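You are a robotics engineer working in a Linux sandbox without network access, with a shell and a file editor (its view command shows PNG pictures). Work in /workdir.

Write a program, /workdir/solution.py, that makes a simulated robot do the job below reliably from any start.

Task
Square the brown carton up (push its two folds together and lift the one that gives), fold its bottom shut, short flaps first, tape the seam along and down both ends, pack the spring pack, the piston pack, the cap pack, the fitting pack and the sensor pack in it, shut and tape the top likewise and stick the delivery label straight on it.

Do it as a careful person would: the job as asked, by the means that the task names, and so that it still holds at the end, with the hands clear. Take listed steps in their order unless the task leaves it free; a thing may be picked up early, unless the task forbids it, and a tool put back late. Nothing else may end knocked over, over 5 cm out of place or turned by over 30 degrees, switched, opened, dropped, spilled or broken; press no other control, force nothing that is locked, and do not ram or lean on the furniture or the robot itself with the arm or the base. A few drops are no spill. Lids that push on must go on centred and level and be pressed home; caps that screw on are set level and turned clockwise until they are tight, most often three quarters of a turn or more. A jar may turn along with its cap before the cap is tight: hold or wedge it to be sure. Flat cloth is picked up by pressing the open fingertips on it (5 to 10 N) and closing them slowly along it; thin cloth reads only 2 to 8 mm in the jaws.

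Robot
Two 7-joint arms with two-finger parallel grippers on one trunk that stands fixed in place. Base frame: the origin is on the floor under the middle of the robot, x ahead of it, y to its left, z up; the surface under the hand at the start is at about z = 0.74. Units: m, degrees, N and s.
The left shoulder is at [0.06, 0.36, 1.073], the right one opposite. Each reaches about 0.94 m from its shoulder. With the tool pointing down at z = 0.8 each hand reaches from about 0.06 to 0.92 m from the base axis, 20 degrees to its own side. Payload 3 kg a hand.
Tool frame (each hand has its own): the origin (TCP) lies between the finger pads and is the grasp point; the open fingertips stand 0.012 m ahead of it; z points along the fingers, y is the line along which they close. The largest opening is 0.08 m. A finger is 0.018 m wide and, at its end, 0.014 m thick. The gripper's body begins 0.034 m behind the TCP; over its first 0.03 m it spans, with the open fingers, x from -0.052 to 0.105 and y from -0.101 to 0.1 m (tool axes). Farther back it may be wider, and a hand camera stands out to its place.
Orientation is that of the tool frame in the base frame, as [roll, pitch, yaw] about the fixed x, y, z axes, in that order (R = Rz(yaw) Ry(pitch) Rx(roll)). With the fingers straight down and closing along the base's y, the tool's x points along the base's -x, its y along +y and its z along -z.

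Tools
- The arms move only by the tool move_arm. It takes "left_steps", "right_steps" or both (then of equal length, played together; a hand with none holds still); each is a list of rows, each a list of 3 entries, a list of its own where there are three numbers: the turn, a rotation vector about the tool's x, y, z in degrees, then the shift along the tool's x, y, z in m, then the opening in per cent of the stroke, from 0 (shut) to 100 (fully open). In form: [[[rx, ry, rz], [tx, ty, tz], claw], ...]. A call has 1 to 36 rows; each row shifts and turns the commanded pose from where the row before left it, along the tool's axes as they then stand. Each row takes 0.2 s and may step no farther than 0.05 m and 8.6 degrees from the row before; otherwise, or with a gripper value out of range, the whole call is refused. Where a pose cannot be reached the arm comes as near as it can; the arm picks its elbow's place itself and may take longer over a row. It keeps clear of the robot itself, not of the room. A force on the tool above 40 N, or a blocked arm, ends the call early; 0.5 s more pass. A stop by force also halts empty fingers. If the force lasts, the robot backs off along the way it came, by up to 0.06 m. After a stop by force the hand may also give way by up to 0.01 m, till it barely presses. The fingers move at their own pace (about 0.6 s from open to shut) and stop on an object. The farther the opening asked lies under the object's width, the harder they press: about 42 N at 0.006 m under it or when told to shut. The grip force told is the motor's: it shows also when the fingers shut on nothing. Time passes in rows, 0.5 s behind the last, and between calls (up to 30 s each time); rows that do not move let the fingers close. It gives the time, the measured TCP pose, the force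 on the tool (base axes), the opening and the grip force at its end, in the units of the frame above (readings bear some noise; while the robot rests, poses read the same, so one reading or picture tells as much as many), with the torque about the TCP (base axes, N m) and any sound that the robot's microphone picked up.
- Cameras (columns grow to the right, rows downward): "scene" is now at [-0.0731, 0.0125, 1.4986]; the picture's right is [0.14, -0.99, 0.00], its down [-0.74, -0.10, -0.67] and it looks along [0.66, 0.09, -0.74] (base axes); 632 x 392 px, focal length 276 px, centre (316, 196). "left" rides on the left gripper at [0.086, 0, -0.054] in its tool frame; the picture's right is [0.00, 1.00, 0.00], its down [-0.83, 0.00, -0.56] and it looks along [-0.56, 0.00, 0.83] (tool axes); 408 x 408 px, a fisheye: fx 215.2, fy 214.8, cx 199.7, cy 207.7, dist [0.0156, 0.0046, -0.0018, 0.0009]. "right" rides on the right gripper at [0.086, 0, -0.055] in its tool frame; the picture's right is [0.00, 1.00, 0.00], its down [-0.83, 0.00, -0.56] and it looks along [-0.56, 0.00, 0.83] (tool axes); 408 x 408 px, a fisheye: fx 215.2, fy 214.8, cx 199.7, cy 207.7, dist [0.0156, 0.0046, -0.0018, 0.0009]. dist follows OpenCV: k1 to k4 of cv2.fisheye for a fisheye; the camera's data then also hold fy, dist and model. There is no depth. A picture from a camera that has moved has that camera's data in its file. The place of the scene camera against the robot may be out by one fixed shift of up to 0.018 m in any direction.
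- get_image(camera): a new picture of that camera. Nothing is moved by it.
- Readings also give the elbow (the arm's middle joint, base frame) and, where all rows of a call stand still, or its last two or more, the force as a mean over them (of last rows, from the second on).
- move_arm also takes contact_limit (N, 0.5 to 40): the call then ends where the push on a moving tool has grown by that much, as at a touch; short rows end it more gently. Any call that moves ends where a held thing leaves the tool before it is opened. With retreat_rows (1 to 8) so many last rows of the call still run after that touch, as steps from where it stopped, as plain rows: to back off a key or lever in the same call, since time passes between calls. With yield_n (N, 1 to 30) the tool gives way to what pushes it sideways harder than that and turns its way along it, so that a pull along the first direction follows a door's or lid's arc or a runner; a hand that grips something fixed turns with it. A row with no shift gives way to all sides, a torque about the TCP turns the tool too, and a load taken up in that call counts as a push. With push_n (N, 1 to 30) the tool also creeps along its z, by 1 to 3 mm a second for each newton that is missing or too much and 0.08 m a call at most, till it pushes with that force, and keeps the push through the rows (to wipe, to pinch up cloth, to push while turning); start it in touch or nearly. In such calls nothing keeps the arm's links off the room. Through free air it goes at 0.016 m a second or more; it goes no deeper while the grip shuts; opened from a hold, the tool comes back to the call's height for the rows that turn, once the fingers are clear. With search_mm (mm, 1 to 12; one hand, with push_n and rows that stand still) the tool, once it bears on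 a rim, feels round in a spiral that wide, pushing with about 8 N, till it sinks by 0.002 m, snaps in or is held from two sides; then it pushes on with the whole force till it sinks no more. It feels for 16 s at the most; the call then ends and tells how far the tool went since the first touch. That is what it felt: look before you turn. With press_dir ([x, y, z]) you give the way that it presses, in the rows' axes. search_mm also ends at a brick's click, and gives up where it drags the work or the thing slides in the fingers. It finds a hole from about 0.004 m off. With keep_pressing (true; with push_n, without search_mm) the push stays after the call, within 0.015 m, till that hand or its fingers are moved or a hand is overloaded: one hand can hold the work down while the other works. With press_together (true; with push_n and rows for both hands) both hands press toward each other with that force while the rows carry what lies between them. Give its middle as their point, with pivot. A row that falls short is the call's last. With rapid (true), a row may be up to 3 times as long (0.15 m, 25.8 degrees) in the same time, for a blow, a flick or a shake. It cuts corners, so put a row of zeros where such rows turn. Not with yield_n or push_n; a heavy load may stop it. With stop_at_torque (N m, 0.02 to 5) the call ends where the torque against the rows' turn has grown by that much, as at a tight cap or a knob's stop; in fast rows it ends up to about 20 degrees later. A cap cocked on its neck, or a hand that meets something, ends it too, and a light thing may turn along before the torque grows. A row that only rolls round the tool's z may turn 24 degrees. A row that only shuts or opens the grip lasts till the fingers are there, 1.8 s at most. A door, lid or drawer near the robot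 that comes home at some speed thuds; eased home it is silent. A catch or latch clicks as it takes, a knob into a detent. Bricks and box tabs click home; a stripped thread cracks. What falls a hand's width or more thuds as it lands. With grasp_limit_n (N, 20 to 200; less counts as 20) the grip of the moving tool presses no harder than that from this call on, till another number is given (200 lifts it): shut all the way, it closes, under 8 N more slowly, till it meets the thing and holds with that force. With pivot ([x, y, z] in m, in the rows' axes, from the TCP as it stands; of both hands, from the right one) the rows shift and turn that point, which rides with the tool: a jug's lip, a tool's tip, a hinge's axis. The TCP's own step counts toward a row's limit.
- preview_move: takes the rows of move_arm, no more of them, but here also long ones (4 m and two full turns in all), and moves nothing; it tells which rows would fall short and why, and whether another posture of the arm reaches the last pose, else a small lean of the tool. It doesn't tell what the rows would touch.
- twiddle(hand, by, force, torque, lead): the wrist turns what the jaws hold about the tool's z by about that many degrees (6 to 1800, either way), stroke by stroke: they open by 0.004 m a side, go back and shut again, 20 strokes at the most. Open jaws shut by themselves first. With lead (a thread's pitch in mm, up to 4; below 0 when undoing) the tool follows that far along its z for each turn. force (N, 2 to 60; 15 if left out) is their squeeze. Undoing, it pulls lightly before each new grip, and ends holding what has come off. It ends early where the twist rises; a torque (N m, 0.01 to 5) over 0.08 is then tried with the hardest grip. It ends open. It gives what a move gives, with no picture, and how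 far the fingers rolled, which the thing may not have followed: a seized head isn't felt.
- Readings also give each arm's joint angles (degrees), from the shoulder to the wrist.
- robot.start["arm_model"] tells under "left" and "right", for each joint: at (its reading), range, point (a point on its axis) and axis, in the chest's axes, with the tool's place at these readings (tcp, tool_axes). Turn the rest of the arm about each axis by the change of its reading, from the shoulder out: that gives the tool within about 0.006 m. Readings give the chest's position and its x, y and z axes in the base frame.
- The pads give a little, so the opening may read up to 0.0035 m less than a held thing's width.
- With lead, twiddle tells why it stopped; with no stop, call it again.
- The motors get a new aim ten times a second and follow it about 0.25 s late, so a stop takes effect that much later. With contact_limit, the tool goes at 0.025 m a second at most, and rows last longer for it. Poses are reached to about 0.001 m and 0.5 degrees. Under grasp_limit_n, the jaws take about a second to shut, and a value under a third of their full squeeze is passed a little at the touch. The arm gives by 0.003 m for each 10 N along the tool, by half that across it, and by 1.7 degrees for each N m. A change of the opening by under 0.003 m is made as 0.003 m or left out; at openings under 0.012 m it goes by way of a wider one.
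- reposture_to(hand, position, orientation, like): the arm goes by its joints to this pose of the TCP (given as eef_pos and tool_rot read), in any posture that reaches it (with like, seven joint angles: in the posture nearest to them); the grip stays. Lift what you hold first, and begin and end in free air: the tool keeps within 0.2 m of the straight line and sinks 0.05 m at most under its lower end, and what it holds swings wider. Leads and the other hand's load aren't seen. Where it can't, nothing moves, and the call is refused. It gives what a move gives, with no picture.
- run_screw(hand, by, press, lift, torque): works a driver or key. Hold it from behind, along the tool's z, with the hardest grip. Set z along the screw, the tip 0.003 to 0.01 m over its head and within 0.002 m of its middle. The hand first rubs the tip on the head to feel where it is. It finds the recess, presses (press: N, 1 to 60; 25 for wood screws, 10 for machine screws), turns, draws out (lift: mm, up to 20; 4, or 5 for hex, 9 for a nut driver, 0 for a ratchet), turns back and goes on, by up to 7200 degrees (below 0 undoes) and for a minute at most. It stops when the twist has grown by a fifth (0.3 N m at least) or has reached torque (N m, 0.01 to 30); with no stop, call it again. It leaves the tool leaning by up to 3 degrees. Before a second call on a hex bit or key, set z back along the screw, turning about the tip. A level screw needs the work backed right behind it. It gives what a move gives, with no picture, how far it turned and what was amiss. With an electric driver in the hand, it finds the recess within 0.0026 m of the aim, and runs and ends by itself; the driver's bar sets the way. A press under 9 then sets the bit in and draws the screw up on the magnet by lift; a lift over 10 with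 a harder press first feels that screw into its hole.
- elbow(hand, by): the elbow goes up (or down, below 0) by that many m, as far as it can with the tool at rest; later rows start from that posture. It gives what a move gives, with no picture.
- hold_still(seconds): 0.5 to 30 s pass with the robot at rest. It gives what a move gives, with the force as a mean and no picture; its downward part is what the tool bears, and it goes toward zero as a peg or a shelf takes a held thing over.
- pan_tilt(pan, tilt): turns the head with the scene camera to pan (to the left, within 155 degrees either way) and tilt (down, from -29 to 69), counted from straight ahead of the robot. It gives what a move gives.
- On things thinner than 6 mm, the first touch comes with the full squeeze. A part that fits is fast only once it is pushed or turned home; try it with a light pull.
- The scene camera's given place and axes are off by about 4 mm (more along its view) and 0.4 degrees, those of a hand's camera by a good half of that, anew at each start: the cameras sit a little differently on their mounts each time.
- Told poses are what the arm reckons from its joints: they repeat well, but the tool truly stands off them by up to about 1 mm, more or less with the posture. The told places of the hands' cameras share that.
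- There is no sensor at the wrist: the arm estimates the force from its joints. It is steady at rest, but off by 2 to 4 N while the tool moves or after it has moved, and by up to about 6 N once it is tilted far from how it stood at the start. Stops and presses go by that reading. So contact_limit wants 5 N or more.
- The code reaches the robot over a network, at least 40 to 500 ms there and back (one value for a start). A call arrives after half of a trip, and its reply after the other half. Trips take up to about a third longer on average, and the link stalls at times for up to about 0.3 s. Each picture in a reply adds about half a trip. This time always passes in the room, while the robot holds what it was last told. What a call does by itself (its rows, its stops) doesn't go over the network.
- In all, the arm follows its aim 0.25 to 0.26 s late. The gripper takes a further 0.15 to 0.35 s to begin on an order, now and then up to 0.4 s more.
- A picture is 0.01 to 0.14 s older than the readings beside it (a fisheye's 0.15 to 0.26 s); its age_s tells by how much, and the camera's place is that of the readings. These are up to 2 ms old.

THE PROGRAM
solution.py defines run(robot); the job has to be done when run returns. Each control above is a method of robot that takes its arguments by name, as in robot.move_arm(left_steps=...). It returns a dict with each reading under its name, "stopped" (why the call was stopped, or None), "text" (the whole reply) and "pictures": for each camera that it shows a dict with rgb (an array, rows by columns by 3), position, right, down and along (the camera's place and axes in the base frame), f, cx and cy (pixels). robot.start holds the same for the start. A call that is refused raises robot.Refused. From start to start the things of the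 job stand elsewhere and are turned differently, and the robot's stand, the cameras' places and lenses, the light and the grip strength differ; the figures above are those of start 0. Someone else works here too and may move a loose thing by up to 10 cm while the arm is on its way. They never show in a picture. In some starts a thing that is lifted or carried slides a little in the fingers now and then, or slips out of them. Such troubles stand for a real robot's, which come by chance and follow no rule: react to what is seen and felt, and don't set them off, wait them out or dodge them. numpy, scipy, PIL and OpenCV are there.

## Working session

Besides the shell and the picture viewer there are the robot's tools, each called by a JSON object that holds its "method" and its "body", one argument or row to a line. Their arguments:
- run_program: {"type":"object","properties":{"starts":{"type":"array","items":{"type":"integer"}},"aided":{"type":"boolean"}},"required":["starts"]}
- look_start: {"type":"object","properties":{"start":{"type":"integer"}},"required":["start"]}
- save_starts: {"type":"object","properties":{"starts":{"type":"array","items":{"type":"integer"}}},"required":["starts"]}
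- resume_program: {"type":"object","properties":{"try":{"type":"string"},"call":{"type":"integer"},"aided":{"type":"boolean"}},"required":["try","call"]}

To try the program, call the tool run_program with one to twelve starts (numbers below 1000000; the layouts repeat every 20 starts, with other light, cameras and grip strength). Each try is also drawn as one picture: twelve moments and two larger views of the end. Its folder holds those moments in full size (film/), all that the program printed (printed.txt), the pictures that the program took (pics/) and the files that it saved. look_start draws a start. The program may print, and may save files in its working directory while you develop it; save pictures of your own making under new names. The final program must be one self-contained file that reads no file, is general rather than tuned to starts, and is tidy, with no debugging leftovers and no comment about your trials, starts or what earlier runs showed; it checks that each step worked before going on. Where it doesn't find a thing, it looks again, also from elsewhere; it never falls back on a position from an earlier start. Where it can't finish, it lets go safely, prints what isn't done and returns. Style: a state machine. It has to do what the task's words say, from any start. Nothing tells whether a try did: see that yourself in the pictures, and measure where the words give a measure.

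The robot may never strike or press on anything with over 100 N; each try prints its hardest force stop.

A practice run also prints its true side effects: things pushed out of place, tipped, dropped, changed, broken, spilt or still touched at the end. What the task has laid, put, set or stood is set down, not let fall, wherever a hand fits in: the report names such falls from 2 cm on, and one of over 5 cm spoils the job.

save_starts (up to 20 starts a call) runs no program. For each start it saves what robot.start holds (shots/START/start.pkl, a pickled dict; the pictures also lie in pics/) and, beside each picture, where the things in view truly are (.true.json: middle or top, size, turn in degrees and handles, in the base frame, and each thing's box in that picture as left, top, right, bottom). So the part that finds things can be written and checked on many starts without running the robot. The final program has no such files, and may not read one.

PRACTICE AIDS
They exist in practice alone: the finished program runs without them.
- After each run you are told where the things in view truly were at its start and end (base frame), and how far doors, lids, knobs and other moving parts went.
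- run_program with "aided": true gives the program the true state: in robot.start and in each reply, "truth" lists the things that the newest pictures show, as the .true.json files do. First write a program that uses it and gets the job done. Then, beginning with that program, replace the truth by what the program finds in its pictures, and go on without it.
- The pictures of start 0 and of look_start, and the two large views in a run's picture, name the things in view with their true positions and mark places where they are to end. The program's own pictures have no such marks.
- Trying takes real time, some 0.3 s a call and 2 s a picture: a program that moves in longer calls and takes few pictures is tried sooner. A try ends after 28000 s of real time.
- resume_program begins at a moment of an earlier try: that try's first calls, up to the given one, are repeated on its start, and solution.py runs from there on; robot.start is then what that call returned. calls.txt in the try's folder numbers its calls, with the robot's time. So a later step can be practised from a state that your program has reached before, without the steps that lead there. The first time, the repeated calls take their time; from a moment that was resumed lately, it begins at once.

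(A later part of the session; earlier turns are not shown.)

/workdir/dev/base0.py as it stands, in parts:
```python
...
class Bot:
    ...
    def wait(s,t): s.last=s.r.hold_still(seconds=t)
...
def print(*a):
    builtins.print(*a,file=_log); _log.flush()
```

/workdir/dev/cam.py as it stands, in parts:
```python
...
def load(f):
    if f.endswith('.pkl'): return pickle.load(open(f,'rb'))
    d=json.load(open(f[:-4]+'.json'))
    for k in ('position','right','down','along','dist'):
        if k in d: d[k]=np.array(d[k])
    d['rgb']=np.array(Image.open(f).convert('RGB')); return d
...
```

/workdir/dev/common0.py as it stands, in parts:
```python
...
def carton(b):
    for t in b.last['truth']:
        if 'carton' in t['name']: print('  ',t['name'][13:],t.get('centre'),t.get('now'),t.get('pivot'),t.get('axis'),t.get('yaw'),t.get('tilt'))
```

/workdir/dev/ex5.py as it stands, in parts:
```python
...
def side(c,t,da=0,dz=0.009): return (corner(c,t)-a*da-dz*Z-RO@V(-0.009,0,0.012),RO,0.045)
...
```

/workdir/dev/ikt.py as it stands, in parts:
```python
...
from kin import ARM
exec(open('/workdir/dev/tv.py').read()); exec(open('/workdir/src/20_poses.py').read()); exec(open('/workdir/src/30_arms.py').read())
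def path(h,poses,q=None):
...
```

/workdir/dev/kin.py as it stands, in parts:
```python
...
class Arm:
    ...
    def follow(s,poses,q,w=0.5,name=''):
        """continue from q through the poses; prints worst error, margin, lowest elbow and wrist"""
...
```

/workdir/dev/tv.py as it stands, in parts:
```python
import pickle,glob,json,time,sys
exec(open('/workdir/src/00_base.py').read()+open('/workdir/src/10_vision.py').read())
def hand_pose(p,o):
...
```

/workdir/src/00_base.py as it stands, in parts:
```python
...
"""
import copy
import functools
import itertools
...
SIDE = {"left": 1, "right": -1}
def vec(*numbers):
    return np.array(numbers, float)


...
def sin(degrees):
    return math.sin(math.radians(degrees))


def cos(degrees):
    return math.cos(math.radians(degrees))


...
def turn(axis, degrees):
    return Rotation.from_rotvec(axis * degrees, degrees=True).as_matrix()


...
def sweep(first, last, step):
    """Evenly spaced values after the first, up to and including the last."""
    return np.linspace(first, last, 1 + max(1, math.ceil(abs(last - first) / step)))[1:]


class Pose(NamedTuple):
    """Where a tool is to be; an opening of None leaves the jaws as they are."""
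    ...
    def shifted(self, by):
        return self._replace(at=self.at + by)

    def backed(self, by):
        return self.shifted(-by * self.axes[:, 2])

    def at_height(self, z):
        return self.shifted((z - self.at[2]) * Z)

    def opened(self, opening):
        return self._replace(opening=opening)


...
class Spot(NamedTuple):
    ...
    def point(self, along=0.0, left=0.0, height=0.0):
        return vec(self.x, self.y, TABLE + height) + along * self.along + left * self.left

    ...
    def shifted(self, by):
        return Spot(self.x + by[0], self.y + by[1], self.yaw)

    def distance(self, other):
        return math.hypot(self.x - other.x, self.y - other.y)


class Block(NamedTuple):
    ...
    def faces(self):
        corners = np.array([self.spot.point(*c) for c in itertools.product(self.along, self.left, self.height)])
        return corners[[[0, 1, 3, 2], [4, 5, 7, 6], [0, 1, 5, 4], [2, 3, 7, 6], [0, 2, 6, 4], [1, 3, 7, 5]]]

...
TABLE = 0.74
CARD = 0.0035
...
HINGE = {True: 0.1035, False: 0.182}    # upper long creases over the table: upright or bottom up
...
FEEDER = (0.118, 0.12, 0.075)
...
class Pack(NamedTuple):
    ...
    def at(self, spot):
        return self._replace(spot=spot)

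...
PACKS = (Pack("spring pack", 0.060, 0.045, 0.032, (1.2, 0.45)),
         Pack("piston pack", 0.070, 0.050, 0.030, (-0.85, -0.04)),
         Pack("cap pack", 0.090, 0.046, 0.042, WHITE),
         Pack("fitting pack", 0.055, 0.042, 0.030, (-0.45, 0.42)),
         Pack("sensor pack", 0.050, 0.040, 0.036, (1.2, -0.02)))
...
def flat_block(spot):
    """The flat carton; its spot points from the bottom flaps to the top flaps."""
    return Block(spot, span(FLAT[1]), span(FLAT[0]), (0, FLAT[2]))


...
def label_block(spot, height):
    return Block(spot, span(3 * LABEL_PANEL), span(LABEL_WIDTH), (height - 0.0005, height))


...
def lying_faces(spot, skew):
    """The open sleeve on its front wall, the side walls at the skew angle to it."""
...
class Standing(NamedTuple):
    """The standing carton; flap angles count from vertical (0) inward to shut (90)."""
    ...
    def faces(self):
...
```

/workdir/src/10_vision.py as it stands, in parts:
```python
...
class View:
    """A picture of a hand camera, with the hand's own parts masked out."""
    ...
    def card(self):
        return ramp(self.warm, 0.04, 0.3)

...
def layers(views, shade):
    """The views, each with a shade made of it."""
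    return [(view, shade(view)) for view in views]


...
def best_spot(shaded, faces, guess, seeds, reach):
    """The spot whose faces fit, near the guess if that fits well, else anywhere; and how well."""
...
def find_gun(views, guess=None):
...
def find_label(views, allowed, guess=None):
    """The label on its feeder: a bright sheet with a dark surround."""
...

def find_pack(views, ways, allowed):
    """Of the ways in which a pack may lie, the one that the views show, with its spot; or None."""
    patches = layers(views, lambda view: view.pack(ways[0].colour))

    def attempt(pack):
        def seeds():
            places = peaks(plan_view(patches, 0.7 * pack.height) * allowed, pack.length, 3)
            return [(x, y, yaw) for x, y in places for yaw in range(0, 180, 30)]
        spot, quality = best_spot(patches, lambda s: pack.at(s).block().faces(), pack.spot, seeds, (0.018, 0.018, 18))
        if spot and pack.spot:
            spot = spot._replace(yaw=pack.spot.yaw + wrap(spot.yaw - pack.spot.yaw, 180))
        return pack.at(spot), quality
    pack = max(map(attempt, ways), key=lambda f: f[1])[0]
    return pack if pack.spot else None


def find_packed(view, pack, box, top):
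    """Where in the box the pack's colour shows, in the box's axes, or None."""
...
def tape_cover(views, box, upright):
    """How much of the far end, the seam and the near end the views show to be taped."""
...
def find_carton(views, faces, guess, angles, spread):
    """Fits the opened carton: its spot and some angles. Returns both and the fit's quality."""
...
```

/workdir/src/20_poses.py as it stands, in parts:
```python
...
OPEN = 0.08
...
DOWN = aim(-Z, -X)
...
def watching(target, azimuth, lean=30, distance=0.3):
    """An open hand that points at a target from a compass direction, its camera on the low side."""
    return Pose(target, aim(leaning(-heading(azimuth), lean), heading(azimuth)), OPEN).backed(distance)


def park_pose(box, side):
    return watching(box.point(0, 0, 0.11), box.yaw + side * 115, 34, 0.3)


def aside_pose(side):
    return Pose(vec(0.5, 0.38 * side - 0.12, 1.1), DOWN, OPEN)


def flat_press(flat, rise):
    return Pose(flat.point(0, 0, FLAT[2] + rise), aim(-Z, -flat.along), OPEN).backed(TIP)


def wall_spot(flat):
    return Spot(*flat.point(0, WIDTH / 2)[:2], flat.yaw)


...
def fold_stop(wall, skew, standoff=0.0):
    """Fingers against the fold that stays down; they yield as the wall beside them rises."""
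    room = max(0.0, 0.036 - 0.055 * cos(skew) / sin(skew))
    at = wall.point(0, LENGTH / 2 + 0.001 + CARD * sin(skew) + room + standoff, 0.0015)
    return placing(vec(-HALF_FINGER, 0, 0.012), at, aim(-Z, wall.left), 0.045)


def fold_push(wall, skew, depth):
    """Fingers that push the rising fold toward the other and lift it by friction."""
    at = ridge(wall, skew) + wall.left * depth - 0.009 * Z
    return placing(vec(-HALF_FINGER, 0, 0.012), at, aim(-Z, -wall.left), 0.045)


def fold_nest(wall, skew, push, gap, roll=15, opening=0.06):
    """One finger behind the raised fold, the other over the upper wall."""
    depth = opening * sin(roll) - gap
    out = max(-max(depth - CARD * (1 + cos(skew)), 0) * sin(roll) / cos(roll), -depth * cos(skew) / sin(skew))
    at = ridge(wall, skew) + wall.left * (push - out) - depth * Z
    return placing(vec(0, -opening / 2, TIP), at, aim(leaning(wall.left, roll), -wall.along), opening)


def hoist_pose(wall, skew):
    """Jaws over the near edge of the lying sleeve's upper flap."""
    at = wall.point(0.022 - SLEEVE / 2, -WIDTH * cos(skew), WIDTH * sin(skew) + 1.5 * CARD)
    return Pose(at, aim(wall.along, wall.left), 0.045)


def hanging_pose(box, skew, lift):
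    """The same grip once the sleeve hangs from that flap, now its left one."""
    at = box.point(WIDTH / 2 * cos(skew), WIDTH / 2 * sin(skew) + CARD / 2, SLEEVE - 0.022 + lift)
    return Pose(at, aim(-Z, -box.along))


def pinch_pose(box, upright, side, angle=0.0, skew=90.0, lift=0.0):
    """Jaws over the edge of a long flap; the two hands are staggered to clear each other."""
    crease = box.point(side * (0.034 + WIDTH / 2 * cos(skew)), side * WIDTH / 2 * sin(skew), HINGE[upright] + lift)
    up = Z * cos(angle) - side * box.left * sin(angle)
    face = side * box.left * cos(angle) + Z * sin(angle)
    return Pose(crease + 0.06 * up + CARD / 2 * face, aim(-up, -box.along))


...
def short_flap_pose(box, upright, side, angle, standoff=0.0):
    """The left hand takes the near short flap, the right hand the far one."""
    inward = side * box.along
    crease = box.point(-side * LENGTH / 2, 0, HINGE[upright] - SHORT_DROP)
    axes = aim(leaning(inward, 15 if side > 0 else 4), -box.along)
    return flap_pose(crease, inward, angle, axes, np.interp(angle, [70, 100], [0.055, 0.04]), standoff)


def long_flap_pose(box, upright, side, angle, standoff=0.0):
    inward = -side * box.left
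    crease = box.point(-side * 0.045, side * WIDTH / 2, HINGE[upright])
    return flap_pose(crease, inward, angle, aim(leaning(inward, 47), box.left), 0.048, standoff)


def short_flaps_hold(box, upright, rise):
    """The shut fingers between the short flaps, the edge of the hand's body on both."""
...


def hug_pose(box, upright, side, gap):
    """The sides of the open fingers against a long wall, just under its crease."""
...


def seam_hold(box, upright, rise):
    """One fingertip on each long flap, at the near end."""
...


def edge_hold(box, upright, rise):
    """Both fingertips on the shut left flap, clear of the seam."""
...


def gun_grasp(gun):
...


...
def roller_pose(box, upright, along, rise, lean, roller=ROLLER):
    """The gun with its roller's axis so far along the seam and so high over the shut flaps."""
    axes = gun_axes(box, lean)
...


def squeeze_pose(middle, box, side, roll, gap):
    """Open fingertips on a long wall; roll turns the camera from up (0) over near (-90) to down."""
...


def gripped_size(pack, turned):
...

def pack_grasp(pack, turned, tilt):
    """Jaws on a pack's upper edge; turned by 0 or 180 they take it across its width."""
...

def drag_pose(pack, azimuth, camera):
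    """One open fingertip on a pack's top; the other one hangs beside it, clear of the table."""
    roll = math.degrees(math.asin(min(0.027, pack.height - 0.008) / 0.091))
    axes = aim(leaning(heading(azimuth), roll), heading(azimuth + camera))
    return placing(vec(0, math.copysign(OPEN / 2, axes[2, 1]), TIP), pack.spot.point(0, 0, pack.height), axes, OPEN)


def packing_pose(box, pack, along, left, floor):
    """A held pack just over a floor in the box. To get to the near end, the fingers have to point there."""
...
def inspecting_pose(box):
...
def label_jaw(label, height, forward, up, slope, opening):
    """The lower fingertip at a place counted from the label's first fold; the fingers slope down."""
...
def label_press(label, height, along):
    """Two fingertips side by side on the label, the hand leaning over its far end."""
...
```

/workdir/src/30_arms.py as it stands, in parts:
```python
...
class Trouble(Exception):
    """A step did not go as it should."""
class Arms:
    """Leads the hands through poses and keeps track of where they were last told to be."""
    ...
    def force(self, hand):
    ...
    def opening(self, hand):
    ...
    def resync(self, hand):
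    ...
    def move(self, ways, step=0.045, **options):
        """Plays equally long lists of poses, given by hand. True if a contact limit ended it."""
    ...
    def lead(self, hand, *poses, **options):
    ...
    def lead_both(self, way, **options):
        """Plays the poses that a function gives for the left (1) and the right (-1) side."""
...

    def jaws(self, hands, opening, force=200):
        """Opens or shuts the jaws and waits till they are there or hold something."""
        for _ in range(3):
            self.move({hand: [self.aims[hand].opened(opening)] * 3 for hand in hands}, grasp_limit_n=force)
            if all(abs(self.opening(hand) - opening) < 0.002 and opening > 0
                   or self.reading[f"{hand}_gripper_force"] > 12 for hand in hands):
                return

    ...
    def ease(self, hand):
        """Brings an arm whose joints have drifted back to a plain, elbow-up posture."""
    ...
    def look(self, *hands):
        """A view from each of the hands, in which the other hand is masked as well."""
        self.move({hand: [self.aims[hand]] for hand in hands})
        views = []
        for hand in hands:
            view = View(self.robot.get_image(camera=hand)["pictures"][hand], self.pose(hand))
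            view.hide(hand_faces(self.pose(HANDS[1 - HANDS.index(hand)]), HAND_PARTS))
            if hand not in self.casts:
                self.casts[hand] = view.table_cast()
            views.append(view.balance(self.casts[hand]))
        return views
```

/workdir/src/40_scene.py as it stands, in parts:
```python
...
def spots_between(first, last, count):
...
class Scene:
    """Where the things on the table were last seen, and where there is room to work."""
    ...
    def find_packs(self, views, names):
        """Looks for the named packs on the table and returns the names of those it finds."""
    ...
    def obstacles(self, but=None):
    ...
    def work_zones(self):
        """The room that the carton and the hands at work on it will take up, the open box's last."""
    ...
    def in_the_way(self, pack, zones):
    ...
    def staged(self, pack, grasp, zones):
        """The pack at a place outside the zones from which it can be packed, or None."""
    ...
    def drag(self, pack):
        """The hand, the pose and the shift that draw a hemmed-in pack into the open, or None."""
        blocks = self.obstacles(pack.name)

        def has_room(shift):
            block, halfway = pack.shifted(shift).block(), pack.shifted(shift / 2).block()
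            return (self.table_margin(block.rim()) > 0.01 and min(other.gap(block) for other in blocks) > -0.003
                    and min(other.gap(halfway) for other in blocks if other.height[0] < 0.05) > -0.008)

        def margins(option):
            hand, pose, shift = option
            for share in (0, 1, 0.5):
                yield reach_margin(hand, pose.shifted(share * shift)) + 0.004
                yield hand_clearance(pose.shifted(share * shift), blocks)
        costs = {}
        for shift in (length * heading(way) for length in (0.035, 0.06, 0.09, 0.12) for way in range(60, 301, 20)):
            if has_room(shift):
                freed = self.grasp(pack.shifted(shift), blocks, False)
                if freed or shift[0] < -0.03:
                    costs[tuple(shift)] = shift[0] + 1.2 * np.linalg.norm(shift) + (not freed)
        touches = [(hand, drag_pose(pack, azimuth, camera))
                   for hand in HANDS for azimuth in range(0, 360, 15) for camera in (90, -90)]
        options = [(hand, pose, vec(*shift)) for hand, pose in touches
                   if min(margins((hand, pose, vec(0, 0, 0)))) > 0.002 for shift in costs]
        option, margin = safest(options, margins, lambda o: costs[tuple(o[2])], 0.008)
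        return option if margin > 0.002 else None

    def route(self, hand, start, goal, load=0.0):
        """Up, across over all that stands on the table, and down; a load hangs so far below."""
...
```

```bash
cd /workdir; python3 - <<'EOF'
p='src/20_poses.py'; s=open(p).read()
s=s.replace('''def drag_pose(pack, azimuth, camera):''','''def drag_pose(pack, azimuth, camera, roll):''')
s=s.replace('''    roll = math.degrees(math.asin(min(0.027, pack.height - 0.008) / 0.091))
''','''    roll = min(roll, math.degrees(math.asin((pack.height - 0.008) / 0.091)))
''')
open(p,'w').write(s)
p='src/40_scene.py'; s=open(p).read()
s=s.replace('''        touches = [(hand, drag_pose(pack, azimuth, camera))
                   for hand in HANDS for azimuth in range(0, 360, 15) for camera in (90, -90)]''','''        touches = [(hand, drag_pose(pack, *angles)) for hand in HANDS
                   for angles in itertools.product(range(0, 360, 20), (90, -90), (10, 17))]''')
open(p,'w').write(s)
EOF
cat > src/50_job.py <<'EOF'
# ----------------------------------------------------------------- the job

STEPS = ("squaring the carton up", "folding its bottom shut", "taping its bottom", "packing",
         "folding its top shut", "taping its top", "sticking the label on")
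SURVEY = (((0.57, 0.12, 1.1), (0.57, -0.28, 1.1)), ((0.72, 0.2, 1.05), (0.72, -0.45, 1.05)),
          ((0.7, -0.05, 1.07), (0.5, -0.5, 1.05)), ((0.5, 0.28, 1.05), (0.62, -0.2, 1.1)))
HOVER = 0.13                            # from this high a hand takes a last look at its target
TRIES = {"clear": 20, "pack": 20}       # how often a state may be entered; the others four times


class Job:
    """The state machine: each state does one step and returns the state to follow."""

    def __init__(self, robot):
        self.arms, self.scene = Arms(robot), Scene()
        self.wall, self.skew = None, 0.0    # the carton while it lies
        self.box = None                     # and once it stands
        self.packed = {}                    # where the packs lie in it, by name
        self.carrying = ()                  # the hands that bear a load
        self.has_gun = False
        self.done = 0                       # how many of the STEPS are done
        self.entries = collections.Counter()

    def run(self, state):
        """Goes through the states; one that meets trouble lets go and begins anew."""
        while state:
            self.entries[state.__name__] += 1
            if self.entries[state.__name__] > TRIES.get(state.__name__, 4):
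                break
            try:
                state = state()
            except (Trouble, self.arms.robot.Refused) as trouble:
                print(f"Trouble in state {state.__name__}: {trouble}")
                self.let_go()
        self.let_go()
        print("Not done: " + ", ".join(STEPS[self.done:]) if STEPS[self.done:] else "The job is done.")

    def finished(self, steps):
        if steps > self.done:
            self.done = steps
            self.entries.clear()

    # -- getting about

    def go(self, hand, goal, load=0.0):
        self.arms.lead(hand, *self.scene.route(hand, self.arms.aims[hand], goal, load))

    def go_both(self, goal):
        """Takes both hands to the poses that a function gives for each side."""
        self.arms.move({hand: self.scene.route(hand, self.arms.aims[hand], goal(SIDE[hand])) for hand in HANDS})

    def go_alone(self, hand, goal):
        """Takes one hand to a pose and the other one out of its way."""
        self.go_both(lambda side: goal if side == SIDE[hand] else aside_pose(side))

    def let_go(self):
        """Sets down whatever the hands bear, opens them and lifts them clear."""
        arms = self.arms
        for step in (self.return_gun, self.lower_load, self.release, lambda: self.go_both(aside_pose)):
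            try:
                step()
            except (Trouble, arms.robot.Refused) as trouble:
                print(f"Trouble in letting go: {trouble}")

    def lower_load(self):
        hands, self.carrying = self.carrying, ()
        if hands and all(self.arms.opening(hand) > 0.0015 for hand in hands):
            drop = min(self.arms.aims[hand].at[2] for hand in hands) - TABLE - 0.02
            self.arms.move({hand: [self.arms.aims[hand].shifted(-drop * Z)] for hand in hands}, contact_limit=7)

    def release(self):
        arms = self.arms
        for hand in HANDS:
            if arms.aims[hand].opening < arms.opening(hand) - 0.002:
                arms.jaws([hand], min(OPEN, arms.opening(hand) + 0.012))
        arms.move({hand: [arms.aims[hand].backed(0.03 * (arms.aims[hand].at[2] < 1.03))] for hand in HANDS}, step=0.015)

    # -- looking

    def look_round(self, places):
        self.arms.move({hand: [Pose(vec(*at), DOWN, OPEN)] for hand, at in zip(HANDS, places)})
        return self.arms.look(*HANDS)

    def see_carton(self, faces, guess, angles, spread):
        """Looks at the carton from both sides and fits a model to it; if need be, from elsewhere too."""
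        views = []
        for viewpoint in (guess, guess._replace(yaw=guess.yaw - 25), guess._replace(yaw=guess.yaw + 25)):
            self.go_both(lambda side: park_pose(viewpoint, side))
            for hand in HANDS:
                self.arms.ease(hand)
            views += self.arms.look(*HANDS)
            spot, values, quality = find_carton(views, faces, guess, angles, spread)
            if quality > 0.55:
                self.scene.carton = spot, faces(spot, *values)
                return spot, values
        raise Trouble("the carton was not found")

    def see_flat(self):
        return self.see_carton(lambda spot: flat_block(spot).faces(), self.scene.carton[0], (), ())[0]

    def see_lying(self, skew):
        self.scene.carton = self.wall, lying_faces(self.wall, skew)
        self.wall, (self.skew,) = self.see_carton(lying_faces, self.wall, [skew], [30])

    def expect_box(self, **changes):
        self.box = self.box._replace(**changes)
        self.scene.carton = self.box.spot, self.box.faces()

    def see_box(self, **changes):
        self.expect_box(**changes)
        upright = self.box.upright
        spot, angles = self.see_carton(lambda s, *a: Standing(s, upright, *a).faces(), self.box.spot, self.box[2:],
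                                       (8, 25, 25, 25))
        self.box = Standing(spot, upright, *angles)

    def see_pack(self, hand, pack):
        """Looks at a pack from where the hand is; it has to be about where it was thought to be."""
        if not self.scene.find_packs(self.arms.look(hand), [pack.name]):
            self.scene.packs[pack.name] = pack.at(None)
            raise Trouble(f"the {pack.name} is not where it was")
        return self.scene.packs[pack.name]

    def find_lost_packs(self):
        scene, views = self.scene, []
        for places in SURVEY + (None,):
            lost = [name for name, pack in scene.packs.items() if not pack.spot]
            if not lost:
                return
            if not places:
                raise Trouble(f"the {lost[0]} was not found")
            views += self.look_round(places)
            scene.find_packs(views, lost)

    # -- handling packs

    def pick(self, pack, grasp):
        """Takes a pack with the left hand; None if it turns out to lie elsewhere."""
        self.go_alone("left", pack_grasp(pack, *grasp).shifted(HOVER * Z))
        seen = self.see_pack("left", pack)
        if seen.spot.distance(pack.spot) > 0.008 or abs(seen.spot.yaw - pack.spot.yaw) > 8 or seen.height != pack.height:
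            return None
        pose = pack_grasp(seen, *grasp)
        self.scene.upset.add(pack.name)
        self.arms.lead("left", pose.shifted(0.03 * Z))
        if self.arms.lead("left", pose, contact_limit=10):
            raise Trouble(f"the fingers met something on their way to the {pack.name}")
        self.arms.grip(["left"], gripped_size(pack, grasp[0]) - 0.001, 0.005, 30)
        self.scene.packs[pack.name] = pack.at(None)
        self.carrying = ("left",)
        self.arms.lead("left", self.arms.aims["left"].shifted(0.02 * Z), step=0.01)
        return seen

    def restage(self, pack, grasp, moved):
        if not self.pick(pack, grasp):
            return
        pose = pack_grasp(moved, *grasp)
        self.go("left", pose.opened(None).shifted(0.025 * Z), pack.height)
        self.arms.lead("left", pose.opened(None).shifted(-0.001 * Z), contact_limit=7)
        self.arms.jaws(["left"], pose.opening)
        self.carrying = ()
        self.scene.packs[pack.name] = moved
        self.scene.upset.discard(pack.name)
        self.arms.lead("left", pose.shifted(HOVER * Z))
        self.see_pack("left", moved)

    def drag(self, pack, hand, pose, shift):
        self.go_alone(hand, pose.shifted(HOVER * Z))
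        error = self.see_pack(hand, pack).spot.point() - pack.spot.point()
        if np.linalg.norm(error) > 0.008:
            return
        pose = self.press(hand, pose.shifted(error))
        self.arms.lead(hand, pose.shifted(shift), step=0.01)
        self.scene.packs[pack.name] = pack.shifted(error + shift)
        self.arms.lead(hand, pose.shifted(shift + HOVER * Z))
        self.see_pack(hand, self.scene.packs[pack.name])

    def press(self, hand, pose):
        """Lowers the hand on what it should touch at the pose and presses on it lightly."""
        self.arms.lead(hand, pose.shifted(0.015 * Z))
        if not self.arms.lead(hand, pose.shifted(-0.007 * Z), contact_limit=6):
            raise Trouble("the fingers found nothing to press on")
        pose = pose.at_height(self.arms.aims[hand].at[2] - 0.003)
        self.arms.lead(hand, pose)
        return pose

    def make_room(self, packs, zones):
        """Moves one of the packs out of the way; False if none can be moved."""
        scene = self.scene
        for pack in packs:
            grasp = scene.grasp(pack, scene.obstacles(pack.name), False)
            moved = grasp and scene.staged(pack, grasp, zones)
            if moved:
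                self.restage(pack, grasp, moved)
                return True
        for pack in packs:
            plan = scene.drag(pack)
            if plan:
                self.drag(pack, *plan)
                return True
        return False

    # -- states: making room

    def survey(self):
        views = []
        for places in SURVEY:
            views += self.look_round(places)
            if len(views) > 2 and self.scene.survey(views):
                return self.clear
        raise Trouble("not all things were found")

    def clear(self):
        """Moves the packs that lie where the carton is to be worked on, one each time."""
        self.find_lost_packs()
        scene, zones = self.scene, self.scene.work_zones()
        if self.make_room([pack for pack in scene.packs.values() if scene.in_the_way(pack, zones)], zones):
            return self.clear
        return self.align

    def align(self):
        """Slides the flat carton to where it has room to open."""
        goal, flat = self.scene.opening, self.see_flat()
        leeway = self.entries["align"]
        if flat.distance(goal) < 0.004 * leeway and abs(flat.yaw - goal.yaw) < 1.5 * leeway:
            self.wall = wall_spot(flat)
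            return self.crack
        self.go_alone("right", flat_press(flat, 0.03))
        rise = self.press("right", flat_press(flat, 0)).at[2] - flat_press(flat, 0).at[2]
        self.arms.lead("right", *(flat_press(spot, rise) for spot in spots_between(flat, goal, 8)), step=0.01)
        self.scene.carton = goal, flat_block(goal).faces()
        return self.align

    # -- states: erecting the carton

    def crack(self):
        """Pushes the two folds together and lifts the one that gives."""
        wall, arms = self.wall, self.arms

        def hands(skew, depth, standoff=0.0):
            return lambda side: fold_stop(wall, 2, standoff) if side > 0 else fold_push(wall, skew, depth)
        self.go_both(lambda side: hands(2, -0.007, 0.006)(side).shifted(0.025 * Z))
        arms.lead_both(lambda side: [hands(2, -0.007, 0.006)(side)], step=0.01)
        for way in (((2, 0.015), (2, 0.026)), ((2.5, 0.026), (3, 0.026), (4, 0.026), (6, 0.026)),
                    ((10, 0.022), (20, 0.014), (30, 0.008), (45, 0.005), (30, 0), (15, 0), (10, -0.01))):
            arms.lead_both(lambda side: [hands(*stage)(side) for stage in way], step=0.006)
        arms.lead("left", fold_stop(wall, 2, 0.006))
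        self.see_lying(12)
        return self.square if self.skew > 5 else self.crack

    def square(self):
        """Raises the fold and bends the carton over past square, so that it stays open."""
        wall, skew, arms = self.wall, self.skew, self.arms
        self.go_both(lambda side: (fold_stop(wall, skew, 0.006) if side > 0 else fold_nest(wall, skew, -0.015, 0.012))
                     .shifted(0.025 * Z))
        arms.move({"left": [fold_stop(wall, skew, 0.006), fold_stop(wall, skew)],
                   "right": [fold_nest(wall, skew, -0.015, 0.012), fold_nest(wall, skew, 0, 0.012)]}, step=0.01)
        angles = sweep(skew, 90, 2)
        gaps = np.interp(angles, [10, 40, 80, 88], [0.012, 0.006, 0.005, 0.002])
        arms.move({"left": [fold_stop(wall, angle) for angle in angles],
                   "right": [fold_nest(wall, angle, 0.003, gap) for angle, gap in zip(angles, gaps)]})
        away = fold_stop(wall, 90, 0.008)
        arms.lead("left", away, away.at_height(1.05), aside_pose(1))

        def bent(angle, push, gap):
            slid = wall.shifted(-wall.left * np.interp(angle, [105, 133], [0, 0.04]))
            return fold_nest(slid, angle, push, gap, np.interp(angle, [110, 133], [15, 9]))
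        arms.lead("right", *(bent(angle, 0.002, 0.002) for angle in sweep(90, 133, 3)))
        arms.lead("right", bent(133, 0.002, 0.002).shifted(0.07 * Z), step=0.006)
        self.wall = wall.shifted(-0.025 * wall.left)
        self.see_lying(73)
        return self.stand if self.skew > 60 else self.square

    def stand(self):
        """Lifts the open sleeve by a bottom flap and stands it up, bottom uppermost."""
        wall, skew, arms, goal = self.wall, self.skew, self.arms, self.scene.work
        grip = hoist_pose(wall, skew)
        self.go_alone("left", grip.backed(0.05))
        arms.lead("left", grip, step=0.02)
        arms.grip(["left"], CARD, 0.002, 60)
        self.carrying = ("left",)
        hanging = hanging_pose(goal._replace(yaw=wall.yaw - 90), skew, 0.065)
        way = [Pose(grip.at + (hanging.at - grip.at) * angle / 90, turn(wall.left, angle) @ grip.axes)
               .at_height(TABLE + 0.24 * sin(angle) + 0.16 * cos(angle) + 0.04 + angle / 3600) for angle in range(0, 91, 15)]
        arms.lead("left", *way, step=0.025)
        arms.lead("left", *(hanging_pose(goal._replace(yaw=yaw), skew, 0.065) for yaw in sweep(wall.yaw - 90, goal.yaw, 6)),
                  hanging_pose(goal, skew, 0.02))
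        arms.lead("left", hanging_pose(goal, skew, 0), step=0.005)
        arms.jaws(["left"], 0.04)
        self.carrying = ()
        self.box = Standing(goal, False, skew)
        return self.splay

    def splay(self):
        """Holds the carton square by its long flaps and bends these out of the short ones' way."""
        self.see_box()
        box, arms, goal = self.box, self.arms, self.scene.work

        def pinch(side, angle, spot=goal, skew=90.0):
            lift = np.interp(-angle, [30, 80], [0, 0.08]) * box.upright
            return pinch_pose(spot, box.upright, side, angle, skew, lift)
        first = {1: box.left, -1: box.right}
        self.go_both(lambda side: pinch(side, first[side], box.spot, box.skew).opened(0.04).backed(0.05))
        arms.lead_both(lambda side: [pinch(side, first[side], box.spot, box.skew)], step=0.02)
        arms.grip(HANDS, CARD, 0.002, 60)
        self.carrying = HANDS
        arms.lead_both(lambda side: [pinch(side, first[side] * (1 - k / 4), spot, box.skew + (90 - box.skew) * k / 4)
                                     for k, spot in enumerate(spots_between(box.spot, goal, 4), 1)], step=0.01)
        arms.lead_both(lambda side: [pinch(side, angle) for angle in sweep(0, -90, 5)])
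        if not box.upright:
            arms.wait(8)
        arms.lead_both(lambda side: [pinch(side, angle) for angle in sweep(-90, -42, 5)]
                       + [pinch_pose(goal, box.upright, side, -42)])
        arms.jaws(HANDS, 0.03)
        self.carrying = ()
        arms.lead_both(lambda side: [pinch_pose(goal, box.upright, side, -42).backed(0.06)])
        self.see_box(spot=goal, skew=90, left=-45, right=-45)
        if abs(self.box.skew - 90) > 6 or max(self.box.left, self.box.right) > -25:
            return self.splay
        self.finished(1)
        return self.pack if self.box.upright else self.shut

    # -- states: shutting and taping

    def shut(self):
        """Folds the short flaps in and, holding them down, the long ones over them."""
        self.see_box()
        box, upright, arms = self.box.spot, self.box.upright, self.arms
        if max(self.box.left, self.box.right) > -25:
            return self.splay
        first = min(self.box.short, 40) - 5
        self.go_both(lambda side: short_flap_pose(box, upright, side, first, 0.008))
        arms.lead_both(lambda side: [short_flap_pose(box, upright, side, angle)
                                     for angle in (*sweep(first, 98, 7), 98, 98, *sweep(98, 35, 12))], step=0.012)
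        self.expect_box(short=45)

        def long_flap(side, angles, standoff=0.0):
            return [long_flap_pose(box, upright, side, angle, standoff) for angle in angles]
        under = {side: long_flap(side, [angle], 0.018)[0] for side, angle in ((1, self.box.left), (-1, self.box.right))}
        self.go_both(lambda side: under[1].shifted(0.05 * box.left) if side > 0 else short_flaps_hold(box, upright, 0.11))
        arms.move({"left": [under[1]], "right": [short_flaps_hold(box, upright, 0.06)]})
        arms.lead("right", short_flaps_hold(box, upright, 0.001), step=0.006)
        arms.lead("left", *long_flap(1, sweep(self.box.left, 55, 6)), step=0.012)
        arms.lead("right", short_flaps_hold(box, upright, 0.001).backed(0.09), step=0.02)
        arms.lead("left", *long_flap(1, sweep(55, 90, 7)), step=0.012)
        outside = under[-1].shifted(-0.05 * box.left)
        arms.lead("right", outside.at_height(arms.aims["right"].at[2] + 0.03), outside, under[-1])
        arms.lead("right", *long_flap(-1, sweep(self.box.right, 90, 7)), step=0.012)
        arms.wait(2)
        arms.lead_both(lambda side: long_flap(side, sweep(90, 35, 10)) + long_flap(side, [30], 0.02), step=0.02)
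        self.see_box(left=40, right=40, short=86)
        if min(self.box.left, self.box.right) < 20:
            raise Trouble("a long flap did not stay folded")
        self.finished(5 if upright else 2)
        return self.tape

    def slide_box(self, goal):
        """Slides and turns the box between both hands."""
        for _ in range(3):
            now, upright = self.box.spot, self.box.upright
            if now.distance(goal) < 0.012 and abs(now.yaw - goal.yaw) < 4:
                return
            self.go_both(lambda side: hug_pose(now, upright, side, 0.012))
            self.arms.lead_both(lambda side: [hug_pose(spot, upright, side, -0.002) for spot in [now, *spots_between(now, goal, 8)]]
                                + [hug_pose(goal, upright, side, 0.012)], step=0.01)
            self.see_box(spot=goal)
        raise Trouble("the box did not slide to its place")

    def take_gun(self):
        scene, arms = self.scene, self.arms
        views = []
        for offset in (0.0, 0.06, -0.06):
            self.go("right", gun_grasp(scene.gun).opened(0.05).shifted(vec(0, offset, HOVER + 0.04 + abs(offset))))
            views += arms.look("right")
            gun = find_gun(views, scene.gun)
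            if gun:
                break
        else:
            raise Trouble("the tape gun was not found")
        scene.gun, pose = gun, gun_grasp(gun)
        self.go("right", pose.shifted(0.04 * Z))
        if arms.lead("right", pose, contact_limit=10) and arms.aims["right"].at[2] > pose.at[2] + 0.004:
            raise Trouble("the fingers met something on their way to the tape gun")
        arms.grip(["right"], 0.022, 0.003)
        self.has_gun = True
        arms.lead("right", pose.shifted(0.02 * Z), step=0.005)
        arms.lead("right", pose.at_height(1.0))

    def return_gun(self):
        arms, pose = self.arms, gun_grasp(self.scene.gun) if self.has_gun else None
        if self.has_gun and arms.opening("right") > 0.012:
            arms.lead("right", arms.aims["right"].at_height(max(1.05, arms.aims["right"].at[2])), pose.at_height(1.05),
                      pose.shifted(0.025 * Z))
            arms.lead("right", pose.shifted(-0.002 * Z), contact_limit=9)
            arms.jaws(["right"], 0.05)
            arms.lead("right", pose.shifted(HOVER * Z))
        self.has_gun = False

    def tape(self):
        """Runs the tape up the far end, along the seam and down the near end, and cuts it."""
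        if self.entries["tape"] > 1:
            self.see_box()
        self.slide_box(self.scene.taping)
        box, upright, arms = self.box.spot, self.box.upright, self.arms

        def roller(*stations):
            return [roller_pose(box, upright, *station) for station in stations]
        self.take_gun()
        self.go("left", seam_hold(box, upright, 0.075))
        arms.lead("left", *(seam_hold(box, upright, rise) for rise in (0.055, 0.04, 0.025, 0.012, -0.007)), step=0.007)
        above = roller((0.147, 0.04, 8))[0]
        arms.lead("right", above.shifted(-0.15 * box.left), above, *roller((0.145, -0.055, 6)))
        arms.lead("right", *roller((0.125, -0.055, 5), (0.125, -0.055, 5)), step=0.004)
        arms.lead("right", *roller((0.125, -0.005, 5), (0.122, 0.004, 8), (0.117, 0.008, 8), (0.1, 0.007, 8), (0.05, 0.007, 8)),
                  step=0.006)
        arms.lead("left", seam_hold(box, upright, 0.012).shifted(0.02 * Z), edge_hold(box, upright, 0.03).shifted(0.04 * box.left),
                  edge_hold(box, upright, 0.01))
        arms.lead("left", edge_hold(box, upright, -0.01), step=0.005)
        arms.lead("right", *roller((-0.1, 0.007, 20), (-0.123, 0.007, 20), (-0.144, 0.008, 40), (-0.144, -0.012, 82)), step=0.008)
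        arms.lead("right", *roller((-0.132, -0.012, 82), (-0.132, -0.012, 82), (-0.132, -0.05, 82)), step=0.004)
        arms.lead("right", *roller((-0.145, -0.05, 82), (-0.143, -0.055, 30)), step=0.01)
        arms.lead("right", *roller((-0.136, -0.055, 30), (-0.136, -0.055, 30)), step=0.003)
        clear = roller((-0.16, -0.055, 30))[0]
        arms.lead("right", clear, clear.shifted(-0.14 * box.left), step=0.02)
        arms.lead("left", edge_hold(box, upright, 0.04))
        self.return_gun()
        self.see_box(left=90, right=90, short=90)
        if not self.is_taped():
            return self.tape
        self.finished(6 if upright else 3)
        return self.label if upright else self.turn_over

    def is_taped(self):
        box, views = self.box.spot, []
        for end in (-1, 1):
            target = box.point(0.1 * end, 0, HINGE[self.box.upright])
            self.go_alone("left", watching(target, box.yaw + (140 if end < 0 else 60), 20, 0.2))
            views += self.arms.look("left")
        return min(tape_cover(views, box, self.box.upright)) > 0.6

    def turn_over(self):
        """Tips the box onto its far end and on onto its taped bottom, held between both hands."""
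        if self.entries["turn_over"] > 1:
            self.see_box()
        self.slide_box(self.scene.work)
        box, goal = self.box.spot, self.scene.work
        self.roll_box(box, goal, -180, (-0.045, 0.165), (0.05, 0.1685), 0.247)
        self.roll_box(goal, goal, -90, (-0.022, 0.1685), (0.045, 0.092), 0.205)
        self.arms.lead_both(lambda side: [squeeze_pose(goal.point(0.045, 0, 0.1), goal, side, 0, 0.03)])
        self.box = Standing(goal, True)
        return self.splay

    def roll_box(self, now, goal, roll, grip, landing, height):
        """A quarter turn; the grip and its landing are given as (along, height)."""
        arms = self.arms

        def hold(side, spot, place, angle, gap=-0.009):
            return squeeze_pose(spot.point(place[0], 0, place[1]), spot, side, angle, gap)
        if roll == -180:
            self.go_both(lambda side: hold(side, now, grip, roll, 0.03))
        arms.lead_both(lambda side: [hold(side, now, grip, roll, 0.012)], step=0.02)
        arms.lead_both(lambda side: [hold(side, now, grip, roll)] * 3, step=0.007)
        if (arms.force("left") - arms.force("right")) @ now.left < 16:
            raise Trouble("the hands do not feel the box between them")
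        self.carrying = HANDS
        angles = sweep(0, 90, 6)
        places = [(grip[0] + (landing[0] - grip[0]) * angle / 90, height) for angle in angles]
        arms.lead_both(lambda side: [hold(side, now, (grip[0], height), roll)]
                       + [hold(side, goal, place, roll + angle) for place, angle in zip(places, angles)]
                       + [hold(side, goal, (landing[0], landing[1] + 0.012), roll + 90)], step=0.02)
        arms.lead_both(lambda side: [hold(side, goal, landing, roll + 90), hold(side, goal, landing, roll + 90, 0.012)], step=0.004)
        self.carrying = ()

    # -- states: packing and labelling

    def packing_way(self, pack):
        """Where the held pack goes, as (along, left, floor) in turn.

        The hand only fits in near the middle, so the first three packs push each other
        toward the near end, and the last two go on top of the second and the third.
        """
        below = list(self.packed.values())
        if len(below) < 3:
            return ([(-0.031, -0.012, 0.02), (-0.042, -0.012, 0.007)],
                    [(0.012, -0.012, 0.007), (-0.029, -0.012, 0.007)],
                    [(0.015, -0.012, 0.012), (-0.001, -0.012, 0.012), (0.015, -0.012, 0.012), (0.015, -0.012, 0.0035)])[len(below)]
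        along, left, top = below[len(below) - 2]
        return [(np.clip(along + 0.01 * (along < -0.02), -0.04, 0.015), np.clip(left, -0.035, 0), top)]

    def pack(self):
        """Puts the next pack in the box."""
        scene, arms = self.scene, self.arms
        if not scene.packs:
            self.finished(4)
            return self.shut
        pack = next(iter(scene.packs.values()))
        if not pack.spot and self.is_packed(pack, 0.007):
            return self.pack
        self.find_lost_packs()
        pack = scene.packs[pack.name]
        grasp = scene.grasp(pack, scene.obstacles(pack.name), True)
        if not grasp:
            zones = scene.work_zones()[-1:]
            if not self.make_room([pack], zones) and not self.make_room(list(scene.packs.values())[1:], zones):
                raise Trouble(f"the hand cannot get at the {pack.name}")
            return self.pack
        if not self.pick(pack, grasp):
            return self.pack
        stations = self.packing_way(pack)
        way = [packing_pose(self.box.spot, pack, *station) for station in stations]
        self.go("left", way[0].at_height(TABLE + HINGE[True] + pack.height), pack.height)
        arms.lead("left", way[0].shifted(0.045 * Z), step=0.015)
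        if arms.lead("left", *way, contact_limit=12) and arms.aims["left"].at[2] > TABLE + HINGE[True] - 0.012:
            raise Trouble(f"the {pack.name} does not go into the box")
        arms.jaws(["left"], pack.width + 0.009)
        self.carrying = ()
        arms.lead("left", arms.aims["left"].shifted(0.025 * Z), way[0].at_height(TABLE + 0.2), step=0.02)
        if not self.is_packed(pack, stations[-1][2]):
            raise Trouble(f"the {pack.name} is not seen in the box")
        return self.pack

    def is_packed(self, pack, floor):
        """Looks into the box and notes where the packs lie in it."""
        box = self.box.spot
        self.go_alone("left", inspecting_pose(box))
        view = self.arms.look("left")[0]
        for other in PACKS:
            top = self.packed[other.name][2] if other.name in self.packed else floor + pack.height
            place = find_packed(view, other, box, top) if other.name in (pack.name, *self.packed) else None
            if place is not None:
                self.packed[other.name] = place
        if pack.name in self.packed:
            del self.scene.packs[pack.name]
        return pack.name in self.packed

    def take_label(self):
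        """Slips a finger under the label's free end, shuts the jaws on it and peels it off."""
        scene, arms = self.scene, self.arms
        views = []
        for azimuth in (180, 140, 220):
            self.go_alone("left", watching(scene.label.point(0, 0, FEEDER[2]), scene.label.yaw + azimuth, 10, 0.15))
            views += arms.look("left")
            label = find_label(views, scene.area, scene.label)
            if label:
                break
        else:
            raise Trouble("the label was not found")
        scene.label = label

        def jaw(forward, up, opening):
            return label_jaw(label, FEEDER[2], forward, up, 50, opening)
        self.go("left", jaw(-0.06, -0.01, 0.04))
        arms.lead("left", jaw(-0.0265, -0.012, 0.04), jaw(-0.0265, 0.003, 0.04), jaw(-0.01, 0.012, 0.04), step=0.005)
        arms.lead("left", *(jaw(-0.01, 0.012, opening) for opening in (0.032, 0.024, 0.016, 0.008, 0, 0, 0, 0)), grasp_limit_n=20)
        arms.lead("left", jaw(-0.02, 0.025, 0), jaw(-0.045, 0.05, 0), jaw(-0.075, 0.08, 0), jaw(-0.115, 0.12, 0), step=0.008)

    def label(self):
        """Lays the label on one half of the top and rubs it down."""
        if self.entries["label"] > 1:
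            self.see_box()
        self.slide_box(self.scene.work)
        arms, height = self.arms, HINGE[True] + CARD
        goal = self.box.spot.shifted(0.036 * self.box.spot.left)
        self.take_label()

        def jaw(forward, up, opening=0.0):
            return label_jaw(goal, height, forward, up, 55, opening)
        self.go("left", jaw(0.024, 0.095), 0.09)
        arms.lead("left", jaw(0.024, 0.076), jaw(-0.003, 0.033), jaw(-0.009, 0.0127), step=0.006)
        self.go("right", label_press(goal, height + 0.02, 0.04))
        arms.lead("right", label_press(goal, height - 0.003, 0.04), step=0.005)
        arms.lead("left", *(jaw(-0.009, 0.0127, opening) for opening in (0.01, 0.02, 0.03, 0.03, 0.03)))
        arms.lead("left", jaw(-0.03, 0.0127, 0.03), jaw(-0.06, 0.03, 0.03), step=0.006)
        self.go("left", aside_pose(1))
        for along in (0.04, 0.0, -0.04):
            arms.lead("right", *(label_press(goal, height + rise, along) for rise in (0.012, -0.004, -0.004, 0.012)), step=0.008)
        self.go("right", park_pose(goal, -1))
        stuck = find_label_on(arms.look("right"), goal, height)
        if not stuck or abs(stuck.yaw - goal.yaw) > 8:
            raise Trouble("the label does not lie straight on the box")
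        self.finished(7)
        return None


def run(robot):
    job = Job(robot)
    job.run(job.survey)
EOF
python3 - <<'EOF'
p='/workdir/src/00_base.py'; s=open(p).read()
s=s.replace("import copy\n","import collections\nimport copy\n"); open(p,'w').write(s)
p='/workdir/src/10_vision.py'; s=open(p).read()
s=s.replace('''def find_pack(''','''def find_label_on(views, guess, height):
    """The label where it sticks on the card."""
    white = layers(views, lambda view: 1 - view.card())
    return best_spot(white, lambda s: label_block(s, height).faces(), guess, list, (0.025, 0.025, 18))[0]


def find_pack(''',1); open(p,'w').write(s)
p='/workdir/src/30_arms.py'; s=open(p).read()
s=s.replace('''    def jaws(''','''    def wait(self, seconds):
        self.reading = self.robot.hold_still(seconds=seconds)

    def jaws(''')
s=s.replace('''        for hand in hands:
            view = View(''','''        for hand in hands:
            self.resync(hand)
            view = View(''')
open(p,'w').write(s)
EOF
grep -n "out of reach" -r runs/*/log.txt | cut -c1-300 | head -3; python3 -c "
import pickle; s=pickle.load(open('/workdir/shots/0/start.pkl','rb')); print(list(s))"; cat dev/base0.py | head -70; cat dev/common0.py
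```

```text
runs/036_start13/log.txt:19:OFF left 0.1496 96.5 time_s: 327.8 | left_eef_pos: [0.7117, 0.0171, 0.9838] | left_tool_rot: [-120.3, -8.3, 143.0] | left_ft_force: [1.4, 1.1, 1.6] | left_torque: [0.42, 0.14, -0.08] | left_opening: 0.08 | left_gripper_force: 0.2 | left_joint angles: [1.5, 76.8, 48.3, 28.
runs/046_start13/log.txt:1:OFF left 0.0988 0.1 time_s: 436.0 | left_eef_pos: [0.7594, 0.3678, 1.0366] | left_tool_rot: [-162.0, -15.8, 155.8] | left_ft_force: [0.5, 2.3, 0.2] | left_torque: [-0.19, 0.05, -0.09] | left_opening: 0.08 | left_gripper_force: 0.0 | left_joint angles: [6.2, 63.9, -39.3, 25
runs/049_start13/log.txt:33:OFF left 0.0627 54.4 time_s: 502.5 | left_eef_pos: [0.6152, -0.1599, 1.0017] | left_tool_rot: [173.1, -28.3, -134.4] | left_ft_force: [0.3, 0.8, 0.8] | left_torque: [-0.01, 0.23, -0.11] | left_opening: 0.0502 | left_gripper_force: 0.2 | left_joint angles: [45.2, 68.1, -38
['stopped', 'text', 'time_s', 'left_eef_pos', 'left_tool_rot', 'left_ft_force', 'left_torque', 'left_opening', 'left_gripper_force', 'left_joint angles', 'left_elbow', 'right_eef_pos', 'right_tool_rot', 'right_ft_force', 'right_torque', 'right_opening', 'right_gripper_force', 'right_joint angles', 'right_elbow', 'chest position', 'chest axes', 'head pan, tilt', 'pictures', 'arm_model']
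import math, pickle
import numpy as np
import cv2
from scipy.spatial.transform import Rotation as Rot, Slerp

def V(*a): return np.array(a, float)
def unit(v): v=np.asarray(v,float); return v/np.linalg.norm(v)
def rot(axis, deg): return Rot.from_rotvec(unit(axis)*math.radians(deg)).as_matrix()
X,Y,Z=np.eye(3)
DOWN=np.diag([-1.,1,-1])
def frame(z, x):
    z=unit(z); x=unit(np.asarray(x,float)-z*np.dot(x,z)); return np.column_stack([x,np.cross(z,x),z])
CAM_AT=V(0.086,0,-0.054); CAM_TILT=rot(Y,-34.25)
def cam_pose(eye, target, xdir):
    Rc=frame(np.asarray(target)-eye, xdir)
    R=Rc@CAM_TILT.T
    return np.asarray(eye)-R@CAM_AT, R

class Bot:
    def __init__(s, robot):
        s.r=robot; s.last=robot.start; s.cmd={}
        for h in ('left','right'): s.cmd[h]=list(s.pose(h))+[s.last[h+'_opening']]
        s.n=0
    def pose(s,h):
        return np.array(s.last[h+'_eef_pos']), Rot.from_euler('xyz',s.last[h+'_tool_rot'],degrees=True).as_matrix()
    def force(s,h): return np.array(s.last[h+'_ft_force'])
    def show(s,tag=''):
        L=s.last
        print(tag,'t=%.1f'%L['time_s'],'stop=',L.get('stopped'))
        for h in ('left','right'):
            print('   ',h,L[h+'_eef_pos'],L[h+'_tool_rot'],'F',L[h+'_ft_force'],'T',L[h+'_torque'],'o',L[h+'_opening'],L[h+'_gripper_force'],L[h+'_joint angles'])
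    def go(s, left=None, right=None, step=0.04, turn=7., soft=False, **kw):
        # each: list of (p,R,opening)
        ways={h:w for h,w in (('left',left),('right',right)) if w is not None}
        ways={h:(w if isinstance(w,list) else [w]) for h,w in ways.items()}
        n=max(len(w) for w in ways.values())
        rows={h:[] for h in ways}
        cur={h:list(s.cmd[h]) for h in ways}
        for i in range(n):
            tgt={}
            k=1
            for h,w in ways.items():
                t=list(w[min(i,len(w)-1)])+[None]*2
                t=[cur[h][j] if t[j] is None else t[j] for j in range(3)]
                tgt[h]=t
                k=max(k,math.ceil(np.linalg.norm(t[0]-cur[h][0])/step),math.ceil(np.degrees(Rot.from_matrix(cur[h][1].T@t[1]).magnitude())/turn))
            for h in ways:
                p,R,o=cur[h]; rv=Rot.from_matrix(R.T@tgt[h][1]).as_rotvec()/k; d=(tgt[h][0]-p)/k
                for j in range(k):
                    rows[h].append([np.degrees(rv).tolist(),(R.T@d).tolist(),float(np.clip(tgt[h][2]/0.08*100,0,100))])
                    R=R@Rot.from_rotvec(rv).as_matrix()
                cur[h]=tgt[h]
        N=len(next(iter(rows.values())))
        for a in range(0,N,36):
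            s.last=s.r.move_arm(**{h+'_steps':rows[h][a:a+36] for h in rows},**kw)
            if s.last['stopped']: break
        for h in ways:
            s.cmd[h]=cur[h]
            pm,Rm=s.pose(h); ep=np.linalg.norm(pm-cur[h][0]); er=np.degrees(Rot.from_matrix(Rm.T@cur[h][1]).magnitude())
            if (ep>0.012 or er>5) and not s.last['stopped']: print('OFF',h,round(ep,4),round(er,1),s.last['text'][:400].replace(chr(10),' | '))
            if s.last['stopped'] or kw.get('push_n') or kw.get('yield_n'): s.cmd[h]=list(s.pose(h))+[cur[h][2]]
        if s.last['stopped'] and not ('contact_limit' in kw or soft):
            s.show('STOP'); s.angles('STOP'); s.look('scene','sstop'); raise RuntimeError(s.last['stopped'])
        return s.last['stopped']
    def grip(s,h,o,**kw):
        s.cmd[h][2]=o
        for i in range(3):
            s.last=s.r.move_arm(**{h+'_steps':[[[0,0,0],[0,0,0],o/0.08*100]]*3},**kw)
            w=s.last[h+'_opening']
            if abs(w-o)<0.002 or s.last[h+'_gripper_force']>12: break
def sd(t): return math.sin(math.radians(t))
def cd(t): return math.cos(math.radians(t))
def up(w,d): return (w[0]+d,)+tuple(w[1:])
def yawR(deg): return rot(Z,deg)@DOWN
ROLLER=V(-0.1795,-0.034,-0.002)
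def gun(c,t,lam):
    u=-Z*cd(lam)-t*sd(lam); v=-t*cd(lam)+Z*sd(lam); R=np.column_stack([-u,v,np.cross(-u,v)])
    return (c-R@ROLLER,R)
def ft(b,h,tag=''):
    L=b.last; print(tag,'t=%.1f'%L['time_s'],(L.get('stopped') or '')[:50],h[0],'p',L[h+'_eef_pos'],'F',L[h+'_ft_force'],'T',L[h+'_torque'],'o',L[h+'_opening'], L['text'][L['text'].find('sound'):][:80] if 'sound' in L['text'] else '')
def repost(b,h,p,R,like):
    b.last=b.r.reposture_to(hand=h,position=list(map(float,p)),orientation=Rot.from_matrix(R).as_euler('xyz',degrees=True).tolist(),like=list(map(float,like)))
    b.cmd[h]=[np.array(p),R,b.cmd[h][2]]
def run(robot):
    import traceback
    t0=time.time()
    try: main(robot)
    except Exception: print(traceback.format_exc())
    print('real',time.time()-t0)
def turn(w,o,M):
    return (o+M@(w[0]-o),M@w[1])+tuple(w[2:])
def T(b,n):
    return b.truth('brown carton'+(' '+n if n else ''))
def allang(b,tag):
    out=[]
    for t in b.last.get('truth') or []:
        if 'now' in t and (abs(t['now'])<0.6 or t['name'].endswith('back wall')): pass
        elif 'now' in t: out.append('%s=%g'%(t['name'][13:].replace(' flap','').replace('bottom','B').replace('top','T').replace(' ','_'),t['now']))
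        elif t['name']=='brown carton': out.append('C=%s yaw %g tilt %g'%(t['centre'],t['yaw'],t['tilt']))
    print(tag,'t=%.1f'%b.last['time_s'],'FL',b.last['left_ft_force'],'FR',b.last['right_ft_force'],' '.join(sorted(out)))
def carton(b):
    for t in b.last['truth']:
        if 'carton' in t['name']: print('  ',t['name'][13:],t.get('centre'),t.get('now'),t.get('pivot'),t.get('axis'),t.get('yaw'),t.get('tilt'))
```

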